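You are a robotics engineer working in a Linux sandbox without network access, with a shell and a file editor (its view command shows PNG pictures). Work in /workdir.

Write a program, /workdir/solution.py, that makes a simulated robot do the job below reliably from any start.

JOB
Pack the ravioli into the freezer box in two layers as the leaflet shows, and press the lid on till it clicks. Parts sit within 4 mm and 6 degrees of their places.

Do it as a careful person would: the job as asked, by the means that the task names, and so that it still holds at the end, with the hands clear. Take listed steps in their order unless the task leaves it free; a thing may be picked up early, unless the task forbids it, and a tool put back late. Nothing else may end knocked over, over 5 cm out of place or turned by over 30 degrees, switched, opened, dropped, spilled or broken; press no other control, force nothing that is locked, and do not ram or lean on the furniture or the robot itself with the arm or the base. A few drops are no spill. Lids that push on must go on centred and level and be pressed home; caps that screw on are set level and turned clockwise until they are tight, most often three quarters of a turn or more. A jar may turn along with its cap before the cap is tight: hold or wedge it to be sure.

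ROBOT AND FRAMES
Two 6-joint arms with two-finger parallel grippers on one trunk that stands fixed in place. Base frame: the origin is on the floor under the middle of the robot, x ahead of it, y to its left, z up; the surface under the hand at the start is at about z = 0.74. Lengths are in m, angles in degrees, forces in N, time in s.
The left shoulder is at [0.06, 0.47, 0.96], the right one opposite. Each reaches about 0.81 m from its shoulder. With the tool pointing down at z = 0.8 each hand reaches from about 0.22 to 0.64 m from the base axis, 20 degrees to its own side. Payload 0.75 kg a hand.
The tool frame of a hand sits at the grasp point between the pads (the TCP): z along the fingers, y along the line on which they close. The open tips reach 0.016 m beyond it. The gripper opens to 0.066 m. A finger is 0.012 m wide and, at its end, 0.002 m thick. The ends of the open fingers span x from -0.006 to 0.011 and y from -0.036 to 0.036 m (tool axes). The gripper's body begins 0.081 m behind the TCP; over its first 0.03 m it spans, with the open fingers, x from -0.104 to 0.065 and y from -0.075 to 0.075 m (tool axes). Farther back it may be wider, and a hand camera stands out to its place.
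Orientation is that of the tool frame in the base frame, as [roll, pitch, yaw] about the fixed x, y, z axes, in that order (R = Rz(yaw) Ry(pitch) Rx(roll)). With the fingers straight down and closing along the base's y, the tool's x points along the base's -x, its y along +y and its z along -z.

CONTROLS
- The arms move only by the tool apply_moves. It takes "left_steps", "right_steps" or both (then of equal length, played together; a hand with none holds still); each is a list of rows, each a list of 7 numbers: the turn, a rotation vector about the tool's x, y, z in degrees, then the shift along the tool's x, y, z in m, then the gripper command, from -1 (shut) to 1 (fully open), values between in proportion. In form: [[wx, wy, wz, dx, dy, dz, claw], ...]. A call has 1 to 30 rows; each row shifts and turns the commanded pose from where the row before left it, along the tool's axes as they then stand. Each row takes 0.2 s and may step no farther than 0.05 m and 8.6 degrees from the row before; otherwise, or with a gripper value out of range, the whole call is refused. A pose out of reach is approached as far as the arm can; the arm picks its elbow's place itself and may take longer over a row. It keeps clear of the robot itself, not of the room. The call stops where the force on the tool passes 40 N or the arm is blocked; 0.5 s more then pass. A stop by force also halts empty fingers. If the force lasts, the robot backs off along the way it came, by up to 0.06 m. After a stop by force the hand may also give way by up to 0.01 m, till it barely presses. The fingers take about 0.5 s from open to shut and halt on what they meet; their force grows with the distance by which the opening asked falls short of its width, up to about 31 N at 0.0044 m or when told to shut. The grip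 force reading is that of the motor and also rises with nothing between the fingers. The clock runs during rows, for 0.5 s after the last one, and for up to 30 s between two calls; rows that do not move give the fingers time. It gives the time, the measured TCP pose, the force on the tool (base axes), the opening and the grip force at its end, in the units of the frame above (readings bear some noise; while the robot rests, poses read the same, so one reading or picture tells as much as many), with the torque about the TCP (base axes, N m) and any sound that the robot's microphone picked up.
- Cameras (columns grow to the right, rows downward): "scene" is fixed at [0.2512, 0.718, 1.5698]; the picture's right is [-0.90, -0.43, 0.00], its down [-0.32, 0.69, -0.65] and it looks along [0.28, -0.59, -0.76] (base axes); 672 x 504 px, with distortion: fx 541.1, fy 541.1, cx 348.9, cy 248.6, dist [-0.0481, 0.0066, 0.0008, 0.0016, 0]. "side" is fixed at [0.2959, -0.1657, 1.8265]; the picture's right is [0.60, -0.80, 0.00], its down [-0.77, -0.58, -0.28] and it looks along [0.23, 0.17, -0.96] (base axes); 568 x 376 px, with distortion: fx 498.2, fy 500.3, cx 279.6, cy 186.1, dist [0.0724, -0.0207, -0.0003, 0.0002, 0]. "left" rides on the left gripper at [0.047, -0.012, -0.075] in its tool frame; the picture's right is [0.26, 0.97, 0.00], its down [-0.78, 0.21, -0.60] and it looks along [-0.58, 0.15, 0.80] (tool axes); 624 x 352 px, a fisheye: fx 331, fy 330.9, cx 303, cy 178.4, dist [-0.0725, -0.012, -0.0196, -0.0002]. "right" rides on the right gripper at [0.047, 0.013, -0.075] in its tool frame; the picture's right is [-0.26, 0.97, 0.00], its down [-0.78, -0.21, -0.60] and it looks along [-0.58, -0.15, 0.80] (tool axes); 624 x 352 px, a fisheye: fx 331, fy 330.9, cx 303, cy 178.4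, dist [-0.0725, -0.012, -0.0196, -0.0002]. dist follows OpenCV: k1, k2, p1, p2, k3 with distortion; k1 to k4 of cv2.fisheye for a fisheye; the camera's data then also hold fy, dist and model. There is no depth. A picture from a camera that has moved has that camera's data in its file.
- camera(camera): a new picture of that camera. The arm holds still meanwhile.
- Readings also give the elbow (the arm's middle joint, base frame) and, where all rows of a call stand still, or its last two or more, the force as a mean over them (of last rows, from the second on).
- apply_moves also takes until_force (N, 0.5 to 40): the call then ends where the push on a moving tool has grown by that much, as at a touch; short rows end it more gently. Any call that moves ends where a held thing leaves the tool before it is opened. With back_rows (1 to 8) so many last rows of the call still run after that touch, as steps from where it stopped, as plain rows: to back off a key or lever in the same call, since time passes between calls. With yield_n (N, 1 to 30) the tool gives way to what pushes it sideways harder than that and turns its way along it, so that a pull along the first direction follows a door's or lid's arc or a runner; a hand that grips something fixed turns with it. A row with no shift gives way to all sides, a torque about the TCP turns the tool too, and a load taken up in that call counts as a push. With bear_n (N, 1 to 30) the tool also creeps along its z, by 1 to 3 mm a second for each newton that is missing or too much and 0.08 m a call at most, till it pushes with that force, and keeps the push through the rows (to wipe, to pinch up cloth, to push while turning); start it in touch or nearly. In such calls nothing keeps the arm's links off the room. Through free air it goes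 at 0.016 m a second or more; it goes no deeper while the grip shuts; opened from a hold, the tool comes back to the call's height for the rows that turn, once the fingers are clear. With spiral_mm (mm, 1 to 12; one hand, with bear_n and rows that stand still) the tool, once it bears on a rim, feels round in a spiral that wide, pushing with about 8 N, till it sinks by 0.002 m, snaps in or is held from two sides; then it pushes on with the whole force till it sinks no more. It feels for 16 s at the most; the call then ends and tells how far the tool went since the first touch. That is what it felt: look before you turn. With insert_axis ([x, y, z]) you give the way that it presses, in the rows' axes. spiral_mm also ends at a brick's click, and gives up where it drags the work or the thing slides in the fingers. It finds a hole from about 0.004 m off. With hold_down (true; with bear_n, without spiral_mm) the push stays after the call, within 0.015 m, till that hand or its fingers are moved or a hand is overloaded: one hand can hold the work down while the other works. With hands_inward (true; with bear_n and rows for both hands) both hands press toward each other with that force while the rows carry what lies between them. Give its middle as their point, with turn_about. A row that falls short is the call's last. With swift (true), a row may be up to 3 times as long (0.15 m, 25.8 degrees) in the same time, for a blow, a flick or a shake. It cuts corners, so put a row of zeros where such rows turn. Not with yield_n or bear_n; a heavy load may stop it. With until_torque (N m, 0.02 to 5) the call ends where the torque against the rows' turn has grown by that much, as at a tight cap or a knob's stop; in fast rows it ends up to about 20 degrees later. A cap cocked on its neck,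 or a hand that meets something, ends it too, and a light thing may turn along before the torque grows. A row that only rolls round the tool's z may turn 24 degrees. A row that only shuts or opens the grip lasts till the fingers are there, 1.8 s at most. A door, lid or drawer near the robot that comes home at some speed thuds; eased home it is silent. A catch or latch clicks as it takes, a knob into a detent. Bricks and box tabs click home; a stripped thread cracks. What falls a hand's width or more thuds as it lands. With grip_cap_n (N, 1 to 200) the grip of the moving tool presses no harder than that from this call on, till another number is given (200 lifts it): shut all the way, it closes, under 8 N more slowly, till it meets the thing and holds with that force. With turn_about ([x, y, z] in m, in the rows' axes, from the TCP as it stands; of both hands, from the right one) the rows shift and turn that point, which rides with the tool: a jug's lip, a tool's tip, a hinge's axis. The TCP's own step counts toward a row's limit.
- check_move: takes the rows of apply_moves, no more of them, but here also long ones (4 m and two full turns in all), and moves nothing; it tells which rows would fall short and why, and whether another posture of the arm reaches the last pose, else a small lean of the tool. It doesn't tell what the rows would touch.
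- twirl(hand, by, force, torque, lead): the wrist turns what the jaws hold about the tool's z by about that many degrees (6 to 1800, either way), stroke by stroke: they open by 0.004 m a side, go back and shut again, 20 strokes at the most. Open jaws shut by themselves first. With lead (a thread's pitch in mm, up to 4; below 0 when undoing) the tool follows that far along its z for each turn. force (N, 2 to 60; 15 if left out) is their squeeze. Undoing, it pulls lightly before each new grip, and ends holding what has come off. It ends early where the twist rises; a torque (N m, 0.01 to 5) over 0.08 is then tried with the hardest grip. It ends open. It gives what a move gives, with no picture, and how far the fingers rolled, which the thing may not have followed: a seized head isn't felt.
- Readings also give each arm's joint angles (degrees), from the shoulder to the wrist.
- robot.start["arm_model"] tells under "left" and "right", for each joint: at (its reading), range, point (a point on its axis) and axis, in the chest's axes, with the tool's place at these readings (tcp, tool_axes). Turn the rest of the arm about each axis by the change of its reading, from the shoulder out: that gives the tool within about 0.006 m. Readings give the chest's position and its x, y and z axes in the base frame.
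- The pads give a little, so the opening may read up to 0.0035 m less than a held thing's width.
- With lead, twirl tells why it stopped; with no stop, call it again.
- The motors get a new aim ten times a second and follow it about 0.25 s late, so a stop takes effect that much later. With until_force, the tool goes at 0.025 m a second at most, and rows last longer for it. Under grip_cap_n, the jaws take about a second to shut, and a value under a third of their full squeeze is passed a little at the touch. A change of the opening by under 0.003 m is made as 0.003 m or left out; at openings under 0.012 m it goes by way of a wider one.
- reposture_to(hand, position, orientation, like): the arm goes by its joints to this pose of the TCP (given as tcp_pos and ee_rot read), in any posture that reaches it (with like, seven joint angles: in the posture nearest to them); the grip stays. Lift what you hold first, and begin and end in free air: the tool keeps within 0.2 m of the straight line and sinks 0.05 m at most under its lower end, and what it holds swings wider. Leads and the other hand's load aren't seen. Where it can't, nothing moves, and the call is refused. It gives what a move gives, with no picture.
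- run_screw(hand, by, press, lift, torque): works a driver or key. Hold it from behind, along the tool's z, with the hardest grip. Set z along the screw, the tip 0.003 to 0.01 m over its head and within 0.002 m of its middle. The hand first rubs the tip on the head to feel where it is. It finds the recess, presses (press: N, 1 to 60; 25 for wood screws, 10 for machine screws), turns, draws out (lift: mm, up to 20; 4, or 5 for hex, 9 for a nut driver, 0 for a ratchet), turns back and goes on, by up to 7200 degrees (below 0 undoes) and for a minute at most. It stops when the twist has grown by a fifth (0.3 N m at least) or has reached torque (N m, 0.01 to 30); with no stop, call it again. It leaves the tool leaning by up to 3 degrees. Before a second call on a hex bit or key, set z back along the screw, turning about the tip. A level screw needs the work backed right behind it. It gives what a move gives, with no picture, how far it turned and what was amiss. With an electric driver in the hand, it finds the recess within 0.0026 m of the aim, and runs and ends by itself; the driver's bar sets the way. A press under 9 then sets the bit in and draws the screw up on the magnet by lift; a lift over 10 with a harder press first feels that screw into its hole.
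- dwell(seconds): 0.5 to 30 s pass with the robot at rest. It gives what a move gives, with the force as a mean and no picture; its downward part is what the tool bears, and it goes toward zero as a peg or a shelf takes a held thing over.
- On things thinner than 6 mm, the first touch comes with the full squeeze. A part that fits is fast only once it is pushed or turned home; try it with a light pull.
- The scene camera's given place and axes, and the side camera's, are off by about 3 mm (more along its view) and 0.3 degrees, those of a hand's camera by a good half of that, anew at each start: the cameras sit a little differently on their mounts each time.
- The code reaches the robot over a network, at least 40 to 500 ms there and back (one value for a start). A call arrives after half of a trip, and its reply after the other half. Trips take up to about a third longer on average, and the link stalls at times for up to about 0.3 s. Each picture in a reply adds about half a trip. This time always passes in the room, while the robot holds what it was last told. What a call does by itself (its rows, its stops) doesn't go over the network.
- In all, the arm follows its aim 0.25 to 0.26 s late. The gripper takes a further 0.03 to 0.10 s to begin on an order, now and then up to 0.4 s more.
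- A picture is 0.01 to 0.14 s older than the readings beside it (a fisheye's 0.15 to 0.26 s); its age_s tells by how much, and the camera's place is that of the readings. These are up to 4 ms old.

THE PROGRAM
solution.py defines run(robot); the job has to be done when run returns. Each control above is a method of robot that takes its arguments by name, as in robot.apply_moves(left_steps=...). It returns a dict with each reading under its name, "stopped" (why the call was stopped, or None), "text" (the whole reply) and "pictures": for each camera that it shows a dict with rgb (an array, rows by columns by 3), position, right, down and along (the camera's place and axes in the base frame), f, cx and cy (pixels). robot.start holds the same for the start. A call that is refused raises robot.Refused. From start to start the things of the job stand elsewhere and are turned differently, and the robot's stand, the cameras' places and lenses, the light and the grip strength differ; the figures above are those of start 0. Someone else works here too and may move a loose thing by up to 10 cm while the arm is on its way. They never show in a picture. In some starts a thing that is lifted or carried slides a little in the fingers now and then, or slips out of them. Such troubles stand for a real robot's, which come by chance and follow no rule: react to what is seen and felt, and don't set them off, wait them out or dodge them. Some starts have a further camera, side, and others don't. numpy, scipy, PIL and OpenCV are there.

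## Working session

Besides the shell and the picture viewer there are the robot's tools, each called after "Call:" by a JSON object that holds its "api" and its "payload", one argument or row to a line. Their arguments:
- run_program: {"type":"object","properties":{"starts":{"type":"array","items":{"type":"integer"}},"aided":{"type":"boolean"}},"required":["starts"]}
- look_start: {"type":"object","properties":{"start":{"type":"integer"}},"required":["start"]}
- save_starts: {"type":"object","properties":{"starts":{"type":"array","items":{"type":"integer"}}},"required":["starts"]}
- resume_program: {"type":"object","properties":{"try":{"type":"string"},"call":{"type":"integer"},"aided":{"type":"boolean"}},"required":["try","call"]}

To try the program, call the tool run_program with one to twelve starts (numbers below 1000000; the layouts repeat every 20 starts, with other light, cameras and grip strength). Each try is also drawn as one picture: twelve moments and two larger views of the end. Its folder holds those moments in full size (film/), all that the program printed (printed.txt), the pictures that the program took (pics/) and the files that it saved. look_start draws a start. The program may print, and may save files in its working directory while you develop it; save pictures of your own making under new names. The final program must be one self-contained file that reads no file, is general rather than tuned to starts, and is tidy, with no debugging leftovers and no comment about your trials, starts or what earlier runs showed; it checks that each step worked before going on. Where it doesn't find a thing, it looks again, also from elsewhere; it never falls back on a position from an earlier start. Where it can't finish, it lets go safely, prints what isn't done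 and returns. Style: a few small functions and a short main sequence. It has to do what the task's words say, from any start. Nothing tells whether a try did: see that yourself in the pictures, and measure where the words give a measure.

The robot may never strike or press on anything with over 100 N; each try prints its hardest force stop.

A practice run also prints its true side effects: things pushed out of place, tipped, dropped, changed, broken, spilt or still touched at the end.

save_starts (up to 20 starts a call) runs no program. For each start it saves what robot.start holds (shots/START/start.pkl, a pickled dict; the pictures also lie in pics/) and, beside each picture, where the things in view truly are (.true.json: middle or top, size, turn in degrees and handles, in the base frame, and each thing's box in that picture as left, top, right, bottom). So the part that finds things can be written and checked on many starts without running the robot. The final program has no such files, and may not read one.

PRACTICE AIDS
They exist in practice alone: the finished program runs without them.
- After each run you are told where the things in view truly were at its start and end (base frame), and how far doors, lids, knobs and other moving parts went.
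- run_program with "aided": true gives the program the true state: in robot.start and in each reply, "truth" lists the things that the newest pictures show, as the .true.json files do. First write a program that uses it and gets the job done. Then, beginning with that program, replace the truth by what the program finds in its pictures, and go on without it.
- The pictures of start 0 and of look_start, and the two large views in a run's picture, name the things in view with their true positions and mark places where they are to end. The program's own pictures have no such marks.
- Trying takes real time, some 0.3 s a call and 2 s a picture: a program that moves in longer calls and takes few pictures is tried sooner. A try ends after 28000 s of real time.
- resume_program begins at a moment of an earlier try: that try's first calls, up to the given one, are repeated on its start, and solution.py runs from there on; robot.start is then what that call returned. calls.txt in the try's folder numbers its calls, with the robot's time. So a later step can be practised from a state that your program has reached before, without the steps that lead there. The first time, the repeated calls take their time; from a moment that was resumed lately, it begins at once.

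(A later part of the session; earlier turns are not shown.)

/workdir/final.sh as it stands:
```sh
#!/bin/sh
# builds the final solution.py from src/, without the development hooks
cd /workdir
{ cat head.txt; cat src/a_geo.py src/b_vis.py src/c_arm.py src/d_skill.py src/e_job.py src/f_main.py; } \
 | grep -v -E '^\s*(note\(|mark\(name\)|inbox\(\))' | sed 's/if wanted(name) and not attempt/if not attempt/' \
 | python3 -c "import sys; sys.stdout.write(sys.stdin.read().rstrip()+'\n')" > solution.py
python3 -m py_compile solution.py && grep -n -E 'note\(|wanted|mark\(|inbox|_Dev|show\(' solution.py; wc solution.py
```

```bash
cd /workdir && cp old/final_031.py solution.py && awk '/SLIDE/{n++} n>=3' runs/035_start12/dev.txt | cut -c1-190 | head -120
```

```text
   SLIDE short divider -1.0 -19
      mv#93 r to [ 466.1 -368.6  832.1] hd -0.2 lean -8.2 roll 0.1 off [-1.9  3.5 -1.9] r[1.2 0.2 0.3] F[1.3, -0.6, 1.6] st 0.00
   hand#94 short divider sc 0.52 d[-0.   0.1  0.1] r[ 0.  0. -0.]
   hand#94 short divider sc 0.52 d[0.  0.1 2.6] r[ 0.1  3.3 -0.1]
   spot#94 box  [ 545.7 -399.9  751.6] t[0.1 0. ] y89.8 [0.56, 0.56, 0.57, 0.44, 0.27, 0.17, 0.25, 0.55, 0.2, 0.24] inn[0.  0.2 0.1] v0.5 TRUE [ 547 -398  779] y-90 t0 E[ 0.1 -0.1 -0.  -0.5 
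      mv#95 r to [ 527.6 -376.9  822.1] hd 23.7 lean -8.1 roll 0.1 off [ 1.  -1.4  2.6] r[-0.3 -0.3 -0.3] F[1.4, -0.1, 1.4] st 0.00
   hand#96 short divider sc 0.55 d[-0.1  0.   0. ] r[ 0.  0. -0.]
   hand#96 short divider sc 0.55 d[-0.6  0.1  2.6] r[ 0.1  3.3 -0.1]
   spot#96 box  [ 545.7 -399.8  751.6] t[0.1 0. ] y89.8 [0.54, 0.54, 0.51, 0.42, 0.44, 0.13, 0.34, 0.14, 0.26, 0.2] inn[-0.2  0.1  0.3] v0.5 TRUE [ 547 -398  779] y-90 t0 E[ 0.1 -0.1  0.  -0
      mv#97 r to [ 527.4 -376.8  817.1] hd 23.7 lean -8.1 roll 0.1 off [ 0.8  1.  -0.1] r[ 0.4 -0.2  0. ] F[0.9, 0.6, -0.1] st 0.00
      mv#98 r to [ 525.8 -368.7  794.2] hd -0.3 lean -8.1 roll 0.1 off [ 0.5  3.1 -0.1] r[ 0.  -0.1  0.7] F[2.3, 1.1, 2.1] st 0.00
   hand#99 short divider sc 0.49 d[-0.1 -0.1 -0. ] r[ 0.   0.1 -0.1]
   hand#99 short divider sc 0.47 d[-0.7  0.   1.9] r[ 0.1  3.1 -0.2]
   spot#99 box  [ 545.7 -399.7  751.6] t[0.1 0. ] y89.8 [0.66, 0.68, 0.69, 0.41, 0.5, 0.35, 0.52, 0.36, 0.18, 0.69] inn[-0.3 -0.   0.2] v0.4 TRUE [ 547 -399  779] y-91 t0 E[ 0.1 -0.1  0.  -0
      mv#100 r to [ 525.7 -368.4  788.1] hd -0.4 lean -8.0 roll 0.1 off [0.2 3.  4.4] r[ 0.1 -0.1  0.3] F[0.5, 1.4, 5.4] st 0.00
      mv#101 r to [ 525.7 -368.4  788.1] hd -0.4 lean -8.0 roll 0.1 off [-0.   1.8  0.5] r[ 0.1 -0.   0.3] F[0.3, 2.7, 4.8] st 0.00
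      mv#102 r to [ 525.7 -368.4  788.1] hd -0.4 lean -8.0 roll 0.1 off [-0.2 -5.5 -4. ] r[-0.4  0.1 -0.8] F[1.3, -0.1, 1.2] st 0.00
      mv#103 r to [ 525.7 -368.4  788.1] hd -0.4 lean -8.0 roll 0.1 off [-1.  -5.1 -3.2] r[-0.3  0.5 -0.9] F[-0.4, -0.1, -1.4] st 0.00
      mv#104 r to [ 525.7 -368.4  788.1] hd -0.4 lean -8.0 roll 0.1 off [-0.1 -2.  -1.6] r[-0.1  0.1 -0.3] F[0.0, 0.2, -2.3] st 0.00
      mv#105 r to [ 525.7 -368.4  788.1] hd -0.4 lean -8.0 roll 0.1 off [0.1 1.5 0.7] r[-0.  -0.2  0.1] F[3.8, 0.0, -2.3] st 0.00
      mv#106 r to [ 525.7 -368.4  788.1] hd -0.4 lean -8.0 roll 0.1 off [-0.1  1.2  1.6] r[0.2 0.1 0.6] F[-5.4, -0.9, 0.7] st 0.00
      mv#107 r to [ 525.7 -368.4  788.1] hd -0.4 lean -8.0 roll 0.1 off [ 0.2 -0.5 -0.6] r[-0.2 -0.2  0.2] F[1.0, -0.1, 3.4] st 0.00
      mv#108 r to [ 525.7 -368.4  762.1] hd -0.4 lean -8.0 roll 0.1 off [2.8 0.1 9. ] r[ 0.2 -0.8  0.2] F[-1.9, -1.4, 15.2] st 0.00
   grip#109 right 0.0140 {} -> w 0.0142 F 0.1 at [ 528.6 -368.   771.2] hd -0.2 lean -7.1 roll 0.4
      mv#110 r to [ 528.6 -368.   841.2] hd -0.2 lean -7.1 roll 0.4 off [ -2.3  -1.4 -10.9] r[-0.5  1.1 -0.3] F[0.0, -0.4, -2.9] st 0.00
   grip#111 right 0.0660 {} -> w 0.066 F 0.1 at [ 527.  -369.3  833. ] hd -0.5 lean -8.1 roll -0.0
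   spot#112 box  [ 547.1 -401.5  751.6] t[0.1 0. ] y88.2 [0.52, 0.8] inn[ 1.4 -1.8 -0. ] v0.6 TRUE [ 549 -400  779] y-92 t0 E[ 0.1 -0.1  0.  -0.5  0.4  1.3]
   spot#112 short divider  [ 552.5 -370.4  755. ] t[-2.  -0.2] y-1.1 [1.0] inn[ 3.9 -2.3 -0.6] v1.1 TRUE [ 550 -367  777] y180 t9
      mv#113 r to [ 503.  -412.3  862.9] hd 57.0 lean -0.0 roll 0.0 off [-1.1  2.1 -1.7] r[ 0.3 -0.1  0.1] F[6.4, 1.1, -0.6] st 0.00
   spot#114 box  [ 547.4 -401.6  751.6] t[0.1 0. ] y88.1 [0.86] inn[ 0.3 -0.2 -0.1] v0.5 TRUE [ 549 -400  779] y-92 t0 E[ 0.1 -0.2  0.1 -0.4  0.3  1.2]
   spot#114 short divider  [ 552.6 -369.6  764.2] t[-2.1 -5.1] y-0.3 [0.79] inn[0.1 1.7 9.4] v0.8 TRUE [ 550 -367  777] y180 t9
misfit short divider [-4.1 -1.1  8.6] t[2.  5.3] y-178.4
the short divider is off its place
      mv#115 l to [424.5 256.  959. ] hd -30.4 lean -0.0 roll 0.0 off [0.2 0.8 7.5] r[-0.3 -0.9 -0.3] F[-4.0, 1.8, -1.6] st 0.00
      mv#116 r to [ 491.6 -409.4  872.6] hd 8.0 lean -0.0 roll 0.0 off [-1.4 -0.6 -0.3] r[-0.3  0.3  0.1] F[3.1, 0.1, -1.4] st 0.00
   spot#117 box  [ 547.9 -401.8  751.8] t[0. 0.] y88.0 [0.87] inn[ 0.4 -0.2 -0.4] v0.8 TRUE [ 549 -400  779] y-92 t0 E[ 0.  -0.1  0.1 -0.5  0.3  1.3]
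      mv#118 r to [ 503.2 -411.8  863.8] hd 57.1 lean -0.0 roll 0.0 off [ 2.   0.7 -0.9] r[ 0.3 -0.2 -0. ] F[-4.4, -0.8, 0.4] st 0.00
   spot#119 short divider  [ 551.9 -368.5  763.9] t[-0.1 -3.1] y1.5 [0.94] inn[-0.7  1.3  8.2] v1.8 TRUE [ 550 -367  777] y180 t9
misfit short divider [-2.8 -2.3  8.2] t[0.  3.1] y-176.6
      mv#120 r to [ 528.4 -368.9  829.8] hd 1.4 lean 3.1 roll -0.2 off [-0.5 -0.8  1.3] r[-0.6  0.1  0. ] F[1.1, 0.3, 1.9] st 0.00
   spot#121 short divider  [ 552.2 -369.3  764.7] t[-1.5 -6.4] y-0.2 [0.96] inn[ 0.3 -1.1  0.7] v1.0 TRUE [ 550 -367  777] y180 t9
      mv#122 r to [ 529.  -368.5  792.2] hd -0.3 lean 6.5 roll -1.5 off [ 0.9 -0.4 -0.2] r[ 0.2 -0.1 -0.2] F[1.8, 0.5, 1.1] st 0.00
   spot#123 short divider  [ 556.5 -373.   752. ] t[-5.1  0.2] y-1.8 [0.43, 0.63, 0.99] inn[  4.4  -4.1 -12.7] v2.3 TRUE [ 550 -367  777] y180 t9
      mv#124 r to [ 536.6 -369.7  781.9] hd -1.8 lean -0.0 roll -5.1 off [-0.   0.1 -0.1] r[-0.1 -0.   0.3] F[-4.7, -0.4, -0.1] st 0.00
   spot#125 short divider  [ 567.9 -376.5  749.5] t[-8.1  0.4] y-2.6 [0.46, 0.53, 0.93] inn[11.4 -3.9 -2.6] v1.7 TRUE [ 550 -367  777] y180 t9
      mv#126 r to [ 548.1 -371.4  779.2] hd -2.6 lean -0.0 roll -8.1 off [-0.2  0.6  0.8] r[ 0.2 -0.2  0. ] F[-6.0, -1.4, 1.4] st 0.00
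   spot#127 short divider  [ 567.6 -378.9  749.1] t[-10.    0.8] y-4.9 [0.33, 0.76, 0.6, 0.62, 0.76, 0.36] inn[-0.3 -2.4 -0.4] v3.4 TRUE [ 556 -368  777] y178 t9
      mv#128 r to [ 547.8 -375.1  760.9] hd -4.9 lean 0.1 roll -10.0 off [ 6.1  4.4 13.7] r[ 0.6 -1.1  0.9] F[-8.2, -1.4, 17.1] st 0.00
something holds the right hand up
   grip#129 right 0.0703 {} -> w 0.0653 F 0.1 at [ 554.2 -370.7  774.5] hd -4.2 lean 1.3 roll -9.3
      mv#130 r to [ 554.2 -370.7  854.9] hd -4.2 lean 1.3 roll -9.3 off [ -6.2  -1.6 -14.8] r[-0.6  1.6 -1. ] F[0.0, 0.5, -2.7] st 0.00
   grip#131 right 0.0660 {} -> w 0.066 F 0.1 at [ 548.5 -372.4  840.8] hd -4.9 lean -0.2 roll -10.1
      mv#132 l to [424.5 256.  959. ] hd -30.4 lean -0.0 roll 0.0 off [-0.5 -1.4 -7.4] r[ 0.3  0.9 -0.1] F[0.7, -0.1, 1.5] st 0.00
      mv#133 r to [ 492.2 -409.5  872.6] hd 8.0 lean -0.0 roll 0.0 off [ 1.  -1.4  0.9] r[ 0.1 -0.2 -0.4] F[4.7, 0.3, 0.4] st 0.00
   spot#134 box  [ 558.4 -402.   751.8] t[0. 0.] y85.0 [0.86] inn[10.5 -0.5 -0.4] v0.8 TRUE [ 559 -401  779] y-95 t0 E[ 0.1 -0.2  0.1 -0.5  0.2  1.4]
      mv#135 r to [ 517.4 -418.7  863.8] hd 55.8 lean -0.0 roll 0.0 off [-0.2 -0.7 -0.9] r[-0.2 -0.   0.3] F[-5.6, -1.5, 0.8] st 0.00
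   spot#136 short divider  [ 563.4 -370.   764.4] t[ 0.8 -3.5] y-2.0 [0.93] inn[-4.3  9.6  8.7] v1.9 TRUE [ 562 -369  777] y176 t9
misfit short divider [-2.2 -1.3  8.6] t[-1.1  3.4] y-176.9
      mv#137 r to [ 539.4 -370.3  830.1] hd -1.9 lean 3.4 roll 0.9 off [-1.   0.8 -0.4] r[-0.1 -0.2 -0.1] F[1.2, 0.2, 0.7] st 0.00
   spot#138 short divider  [ 563.6 -370.9  765.1] t[-0.7 -6.4] y-3.6 [0.96] inn[ 0.  -1.   0.6] v1.0 TRUE [ 562 -369  777] y176 t9
      mv#139 r to [ 540.4 -369.3  792.6] hd -3.6 lean 6.4 roll -0.3 off [-0.3 -0.7  0.9] r[ 0.   0.4 -0.4] F[0.9, -0.1, 1.6] st 0.00
   spot#140 short divider  [ 573.  -374.7  754.1] t[-4.3  0. ] y-4.9 [0.48, 0.61, 0.97] inn[  9.4  -4.1 -11. ] v2.1 TRUE [ 562 -369  777] y176 t9
      mv#141 r to [ 553.1 -370.7  783.9] hd -4.9 lean 0.3 roll -4.3 off [ 0.7 -0.1 -0.3] r[-0.  0. -0.] F[-5.3, -1.9, 0.1] st 0.00
   spot#142 short divider  [ 581.1 -378.9  750.7] t[-7.7  0.7] y-5.9 [0.47, 0.56, 0.95] inn[ 8.  -4.5 -3.5] v1.5 TRUE [ 562 -369  777] y176 t9
      mv#143 r to [ 561.3 -375.3  762.6] hd -5.9 lean 0.1 roll -7.7 off [ 8.4  5.7 19.7] r[ 0.8 -1.9  1.2] F[-9.3, -0.9, 19.4] st 0.00
something holds the right hand up
   grip#144 right 0.0703 {} -> w 0.0653 F 0.0 at [ 569.9 -369.5  782.3] hd -4.9 lean 1.9 roll -6.7
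      mv#145 r to [ 569.9 -369.5  855. ] hd -4.9 lean 1.9 roll -6.7 off [ -6.9  -3.6 -21.3] r[-0.6  2.1 -1.1] F[0.7, -0.1, -3.2] st 0.00
   grip#146 right 0.0660 {} -> w 0.066 F 0.1 at [ 563.1 -372.9  834.4] hd -5.7 lean -0.1 roll -7.5
      mv#147 l to [424.5 256.  959. ] hd -30.4 lean -0.0 roll 0.0 off [-2.2  2.1  0.2] r[0.5 0.2 0.4] F[2.2, -0.9, -0.9] st 0.00
      mv#148 r to [ 502.7 -409.6  872.6] hd 7.8 lean -0.0 roll 0.0 off [0.3 0.4 1.8] r[-0.2 -0.6 -0.3] F[5.6, 1.0, 0.1] st 0.00
   spot#149 box  [ 568.6 -402.6  751.8] t[0. 0.] y83.9 [0.87] inn[10.1 -0.7 -0.3] v0.8 TRUE [ 569 -402  779] y-96 t0 E[ 0.2 -0.2  0.1 -0.5  0.2  1.5]
      mv#150 r to [ 530.7 -418.3  863.8] hd 55.6 lean -0.0 roll 0.0 off [-0.   0.3 -0.3] r[0.3 0.2 0.4] F[-5.4, -0.7, 0.1] st 0.00
   spot#151 short divider  [ 573.8 -370.6  764.4] t[ 1.  -3.4] y-3.0 [0.91] inn[-7.4  8.9  8.7] v1.8 TRUE [ 572 -370  777] y175 t9
misfit short divider [-1.7 -1.4  8.6] t[-1.4  3.3] y-176.9
      mv#152 r to [ 553.8 -370.9  830.4] hd -2.9 lean 23.3 roll 1.2 off [-0.2 -1.4 -1.6] r[-0.3 -0.3 -0.2] F[0.2, -0.8, 1.2] st 0.00
   spot#153 short divider  [ 574.2 -371.   763.8] t[-0.3 -6.5] y-4.7 [0.87] inn[ 0.4 -0.7 -0.7] v1.2 TRUE [ 572 -370  777] y175 t9
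      mv#154 r to [ 555.  -369.5  791.8] hd -4.7 lean 26.5 roll 0.2 off [0.4 1.4 3.2] r[ 0.2  0.  -0. ] F[1.0, -0.9, 2.4] st 0.15
   spot#155 short divider  [ 574.1 -370.7  763.8] t[ 0.5 -6.8] y-4.9 [0.64, 0.64, 0.83, 0.57, 0.48] inn[-0.1  0.6  0.1] v1.4 TRUE [ 572 -370  777] y175 t9
      mv#156 r to [ 556.9 -369.4  773.8] hd -4.8 lean 26.8 roll 1.1 off [ 0.5 -1.5 -0.6] r[-0.2 -0.   0.1] F[1.6, -0.1, 1.6] st 0.29
      mv#157 r to [ 556.9 -369.4  773.8] hd -4.8 lean 26.8 roll 1.1 off [-1.3 -0.2 -1.2] r[-0.2  0.3 -0.6] F[1.1, 0.5, -0.7] st 0.29
   grip#158 right 0.0000 {'grip_cap_n': 31} -> w 0.002 F 33.0 at [ 555.1 -369.5  772.5] hd -5.5 lean 26.4 roll 1.0
      mv#159 r to [ 555.1 -369.5  802.5] hd -5.5 lean 26.4 roll 1.0 off [ 0.4 -0.8 -0.6] r[-0.3  0.  -0.1] F[0.7, -0.6, -3.6] st 0.08
   hand#160 short divider sc 0.42 d[-0.1 -0.2 -0.2] r[-0.  0. -0.]
   hand#160 short divider sc 0.42 d[-0.7 -0.2 -1.7] r[ 0. -1. -0.]
      mv#161 r to [ 494.5 -363.2  836.5] hd -6.1 lean 19.7 roll 0.0 off [-1.9 -0.2  2.2] r[-0.1 -0.2  0.4] F[0.4, 0.2, 1.1] st 0.00
   hand#162 short divider sc 0.58 d[-0.1 -0.1 -0. ] r[ 0. -0.  0.]
   hand#162 short divider sc 0.58 d[-0.9 -0.1 -1. ] r[ 0.  -1.5  0. ]
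   spot#162 box  [ 570.4 -402.6  751.7] t[-0. -0.] y83.5 [0.55, 0.66, 0.66, 0.67, 0.28, 0.23, 0.17, 0.09, 0.21, 0.23] inn[ 1.8 -0.  -0.2] v0.7 TRUE [ 570 -402  779] y-96 t0 E[ 0.1 -0.1  0.  
      mv#163 r to [ 556.6 -377.   826.3] hd 17.5 lean 19.7 roll -0.0 off [-0.6  0.9 -0.3] r[ 0.5  0.  -0.3] F[0.6, 0.7, 2.1] st 0.00
   hand#164 short divider sc 0.55 d[-0.  0.  0.] r[ 0. -0.  0.]
   hand#164 short divider sc 0.55 d[-0.6 -0.  -0.6] r[ 0.  -1.3  0. ]
   spot#164 box  [ 570.  -402.7  751.7] t[ 0. -0.] y83.5 [0.56, 0.52, 0.53, 0.17, 0.22, 0.14, 0.32, 0.37, 0.32, 0.36] inn[-0.6 -0.1 -0.2] v0.6 TRUE [ 570 -402  779] y-96 t0 E[ 0.1 -0.2  0.1 
      mv#165 r to [ 556.2 -377.1  821.4] hd 17.5 lean 19.7 roll 0.0 off [-1.2 -0.9 -1.7] r[-0.2  0.3  0.1] F[-1.8, 0.7, 0.8] st 0.00
      mv#166 r to [ 555.6 -369.6  798.4] hd -6.5 lean 19.7 roll 0.0 off [ 2.1 -0.   0.9] r[-0.3 -0.3  0.3] F[-4.2, -1.1, 0.6] st 0.00
   hand#167 short divider sc 0.52 d[-0.1 -0.1 -0. ] r[ 0. -0.  0.]
   hand#167 short divider sc 0.55 d[-0.8 -0.1 -0.7] r[ 0.  -1.4 -0. ]
   spot#167 box  [ 570.5 -402.6  751.7] t[ 0. -0.] y83.6 [0.61, 0.6, 0.6, 0.33, 0.16, 0.22, 0.41, 0.26, 0.24, 0.27] inn[ 0.7 -0.   0.2] v0.5 TRUE [ 571 -403  779] y-97 t0 E[ 0.1 -0.1  0.  -0
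      mv#168 r to [ 556.1 -369.5  792.4] hd -6.4 lean 19.6 roll 0.1 off [-0.4  0.6 -0. ] r[ 0.4 -0.1 -0.2] F[0.1, 0.4, 1.8] st 0.00
      mv#169 r to [ 556.1 -369.5  766.4] hd -6.4 lean 19.6 roll 0.1 off [-1.6 -0.6 -0.4] r[-0.2  0.4  0.1] F[-2.5, -0.8, 3.6] st 0.00
   grip#170 right 0.0140 {} -> w 0.0142 F 0.0 at [ 555.3 -369.4  766.1] hd -6.2 lean 19.5 roll -0.1
      mv#171 r to [ 555.3 -369.4  836.1] hd -6.2 lean 19.5 roll -0.1 off [-0.7 -0.2 -0.1] r[-0.2  0.3 -0.1] F[-0.6, 0.2, -1.9] st 0.00
   grip#172 right 0.0660 {} -> w 0.066 F 0.2 at [ 554.8 -368.6  836.4] hd -6.4 lean 19.1 roll -0.0
   spot#173 box  [ 570.4 -402.6  751.7] t[ 0. -0.] y83.5 [0.65, 0.66, 0.66, 0.68, 0.34, 0.33, 0.41, 0.29, 0.57, 0.33] inn[-0.4  0.1 -0.1] v0.5 TRUE [ 570 -402  779] y-96 t0 E[ 0.1 -0.1  0.1 
   spot#173 short divider  [ 574.7 -373.5  754.1] t[-3.5  0.3] y-6.5 [0.91] inn[ 2.4 -1.2 -1.6] v6.6 TRUE [ 573 -371  767] y174 t0
      mv#174 r to [ 524.9 -413.   862.1] hd 56.4 lean -0.0 roll 0.0 off [ 0.6 -1.8 -0.4] r[-0.3 -0.2 -0.2] F[-3.6, -0.8, 0.1] st 0.00
   spot#175 box  [ 569.9 -402.8  751.7] t[0. 0.] y83.5 [0.81] inn[-0.5 -1.2 -0.2] v0.5 TRUE [ 570 -402  779] y-96 t0 E[ 0.1 -0.2  0.2 -0.4  0.   1.4]
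   spot#175 short divider  [ 575.5 -373.4  754.3] t[-2.9  0.5] y-6.6 [0.92] inn[0.8 0.2 0.2] v1.0 TRUE [ 573 -371  767] y174 t0
misfit short divider [-2.2  1.1 -1.3] t[ 3.  -0.2] y179.9
== short divider call 175 clock 352.6
   INBOX long divider [ 0.  0. 15.] tilt 0
   INBOX short divider [-31.1  -0.3  15. ] tilt 0
   INBOX short divider [31.2 -0.7 15. ] tilt 0
== orange raviolo call 175 clock 352.6
   INBOX long divider [ 0.  0. 15.] tilt 0
   INBOX short divider [-31.1  -0.3  15. ] tilt 0
   INBOX short divider [31.2 -0.7 15. ] tilt 0
== orange raviolo call 175 clock 352.6
   INBOX long divider [ 0.  0. 15.] tilt 0
   INBOX short divider [-31.1  -0.3  15. ] tilt 0
```

```bash
cd /workdir && ./final.sh && diff solution.py old/final_031.py; cp solution.py old/final_036.py; cp -r src old/src13; awk 'length>120' solution.py | wc -l
```

```text
 1146  6838 53759 solution.py
866d865
<     sag = 0.011 if arm.load else 0  # after a miss, allow for its having slid down in the fingers, unseen
883c882
<     arm.move(box.pose @ aim(0.034 + sag, slant), box.pose @ aim(0.032 + sag), speed=0.04)
---
>     arm.move(box.pose @ aim(0.034, slant), box.pose @ aim(0.032), speed=0.04)
885,886c884,885
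<     arm.ease(box.pose @ aim(0.026 + sag))
<     lower(arm, box.pose @ aim(0), margin=0.009, until_force=12)
---
>     arm.ease(box.pose @ aim(0.026))
>     lower(arm, box.pose @ aim(0), margin=0.009, until_force=12)  # it may have slid down in the fingers, unseen
0
```

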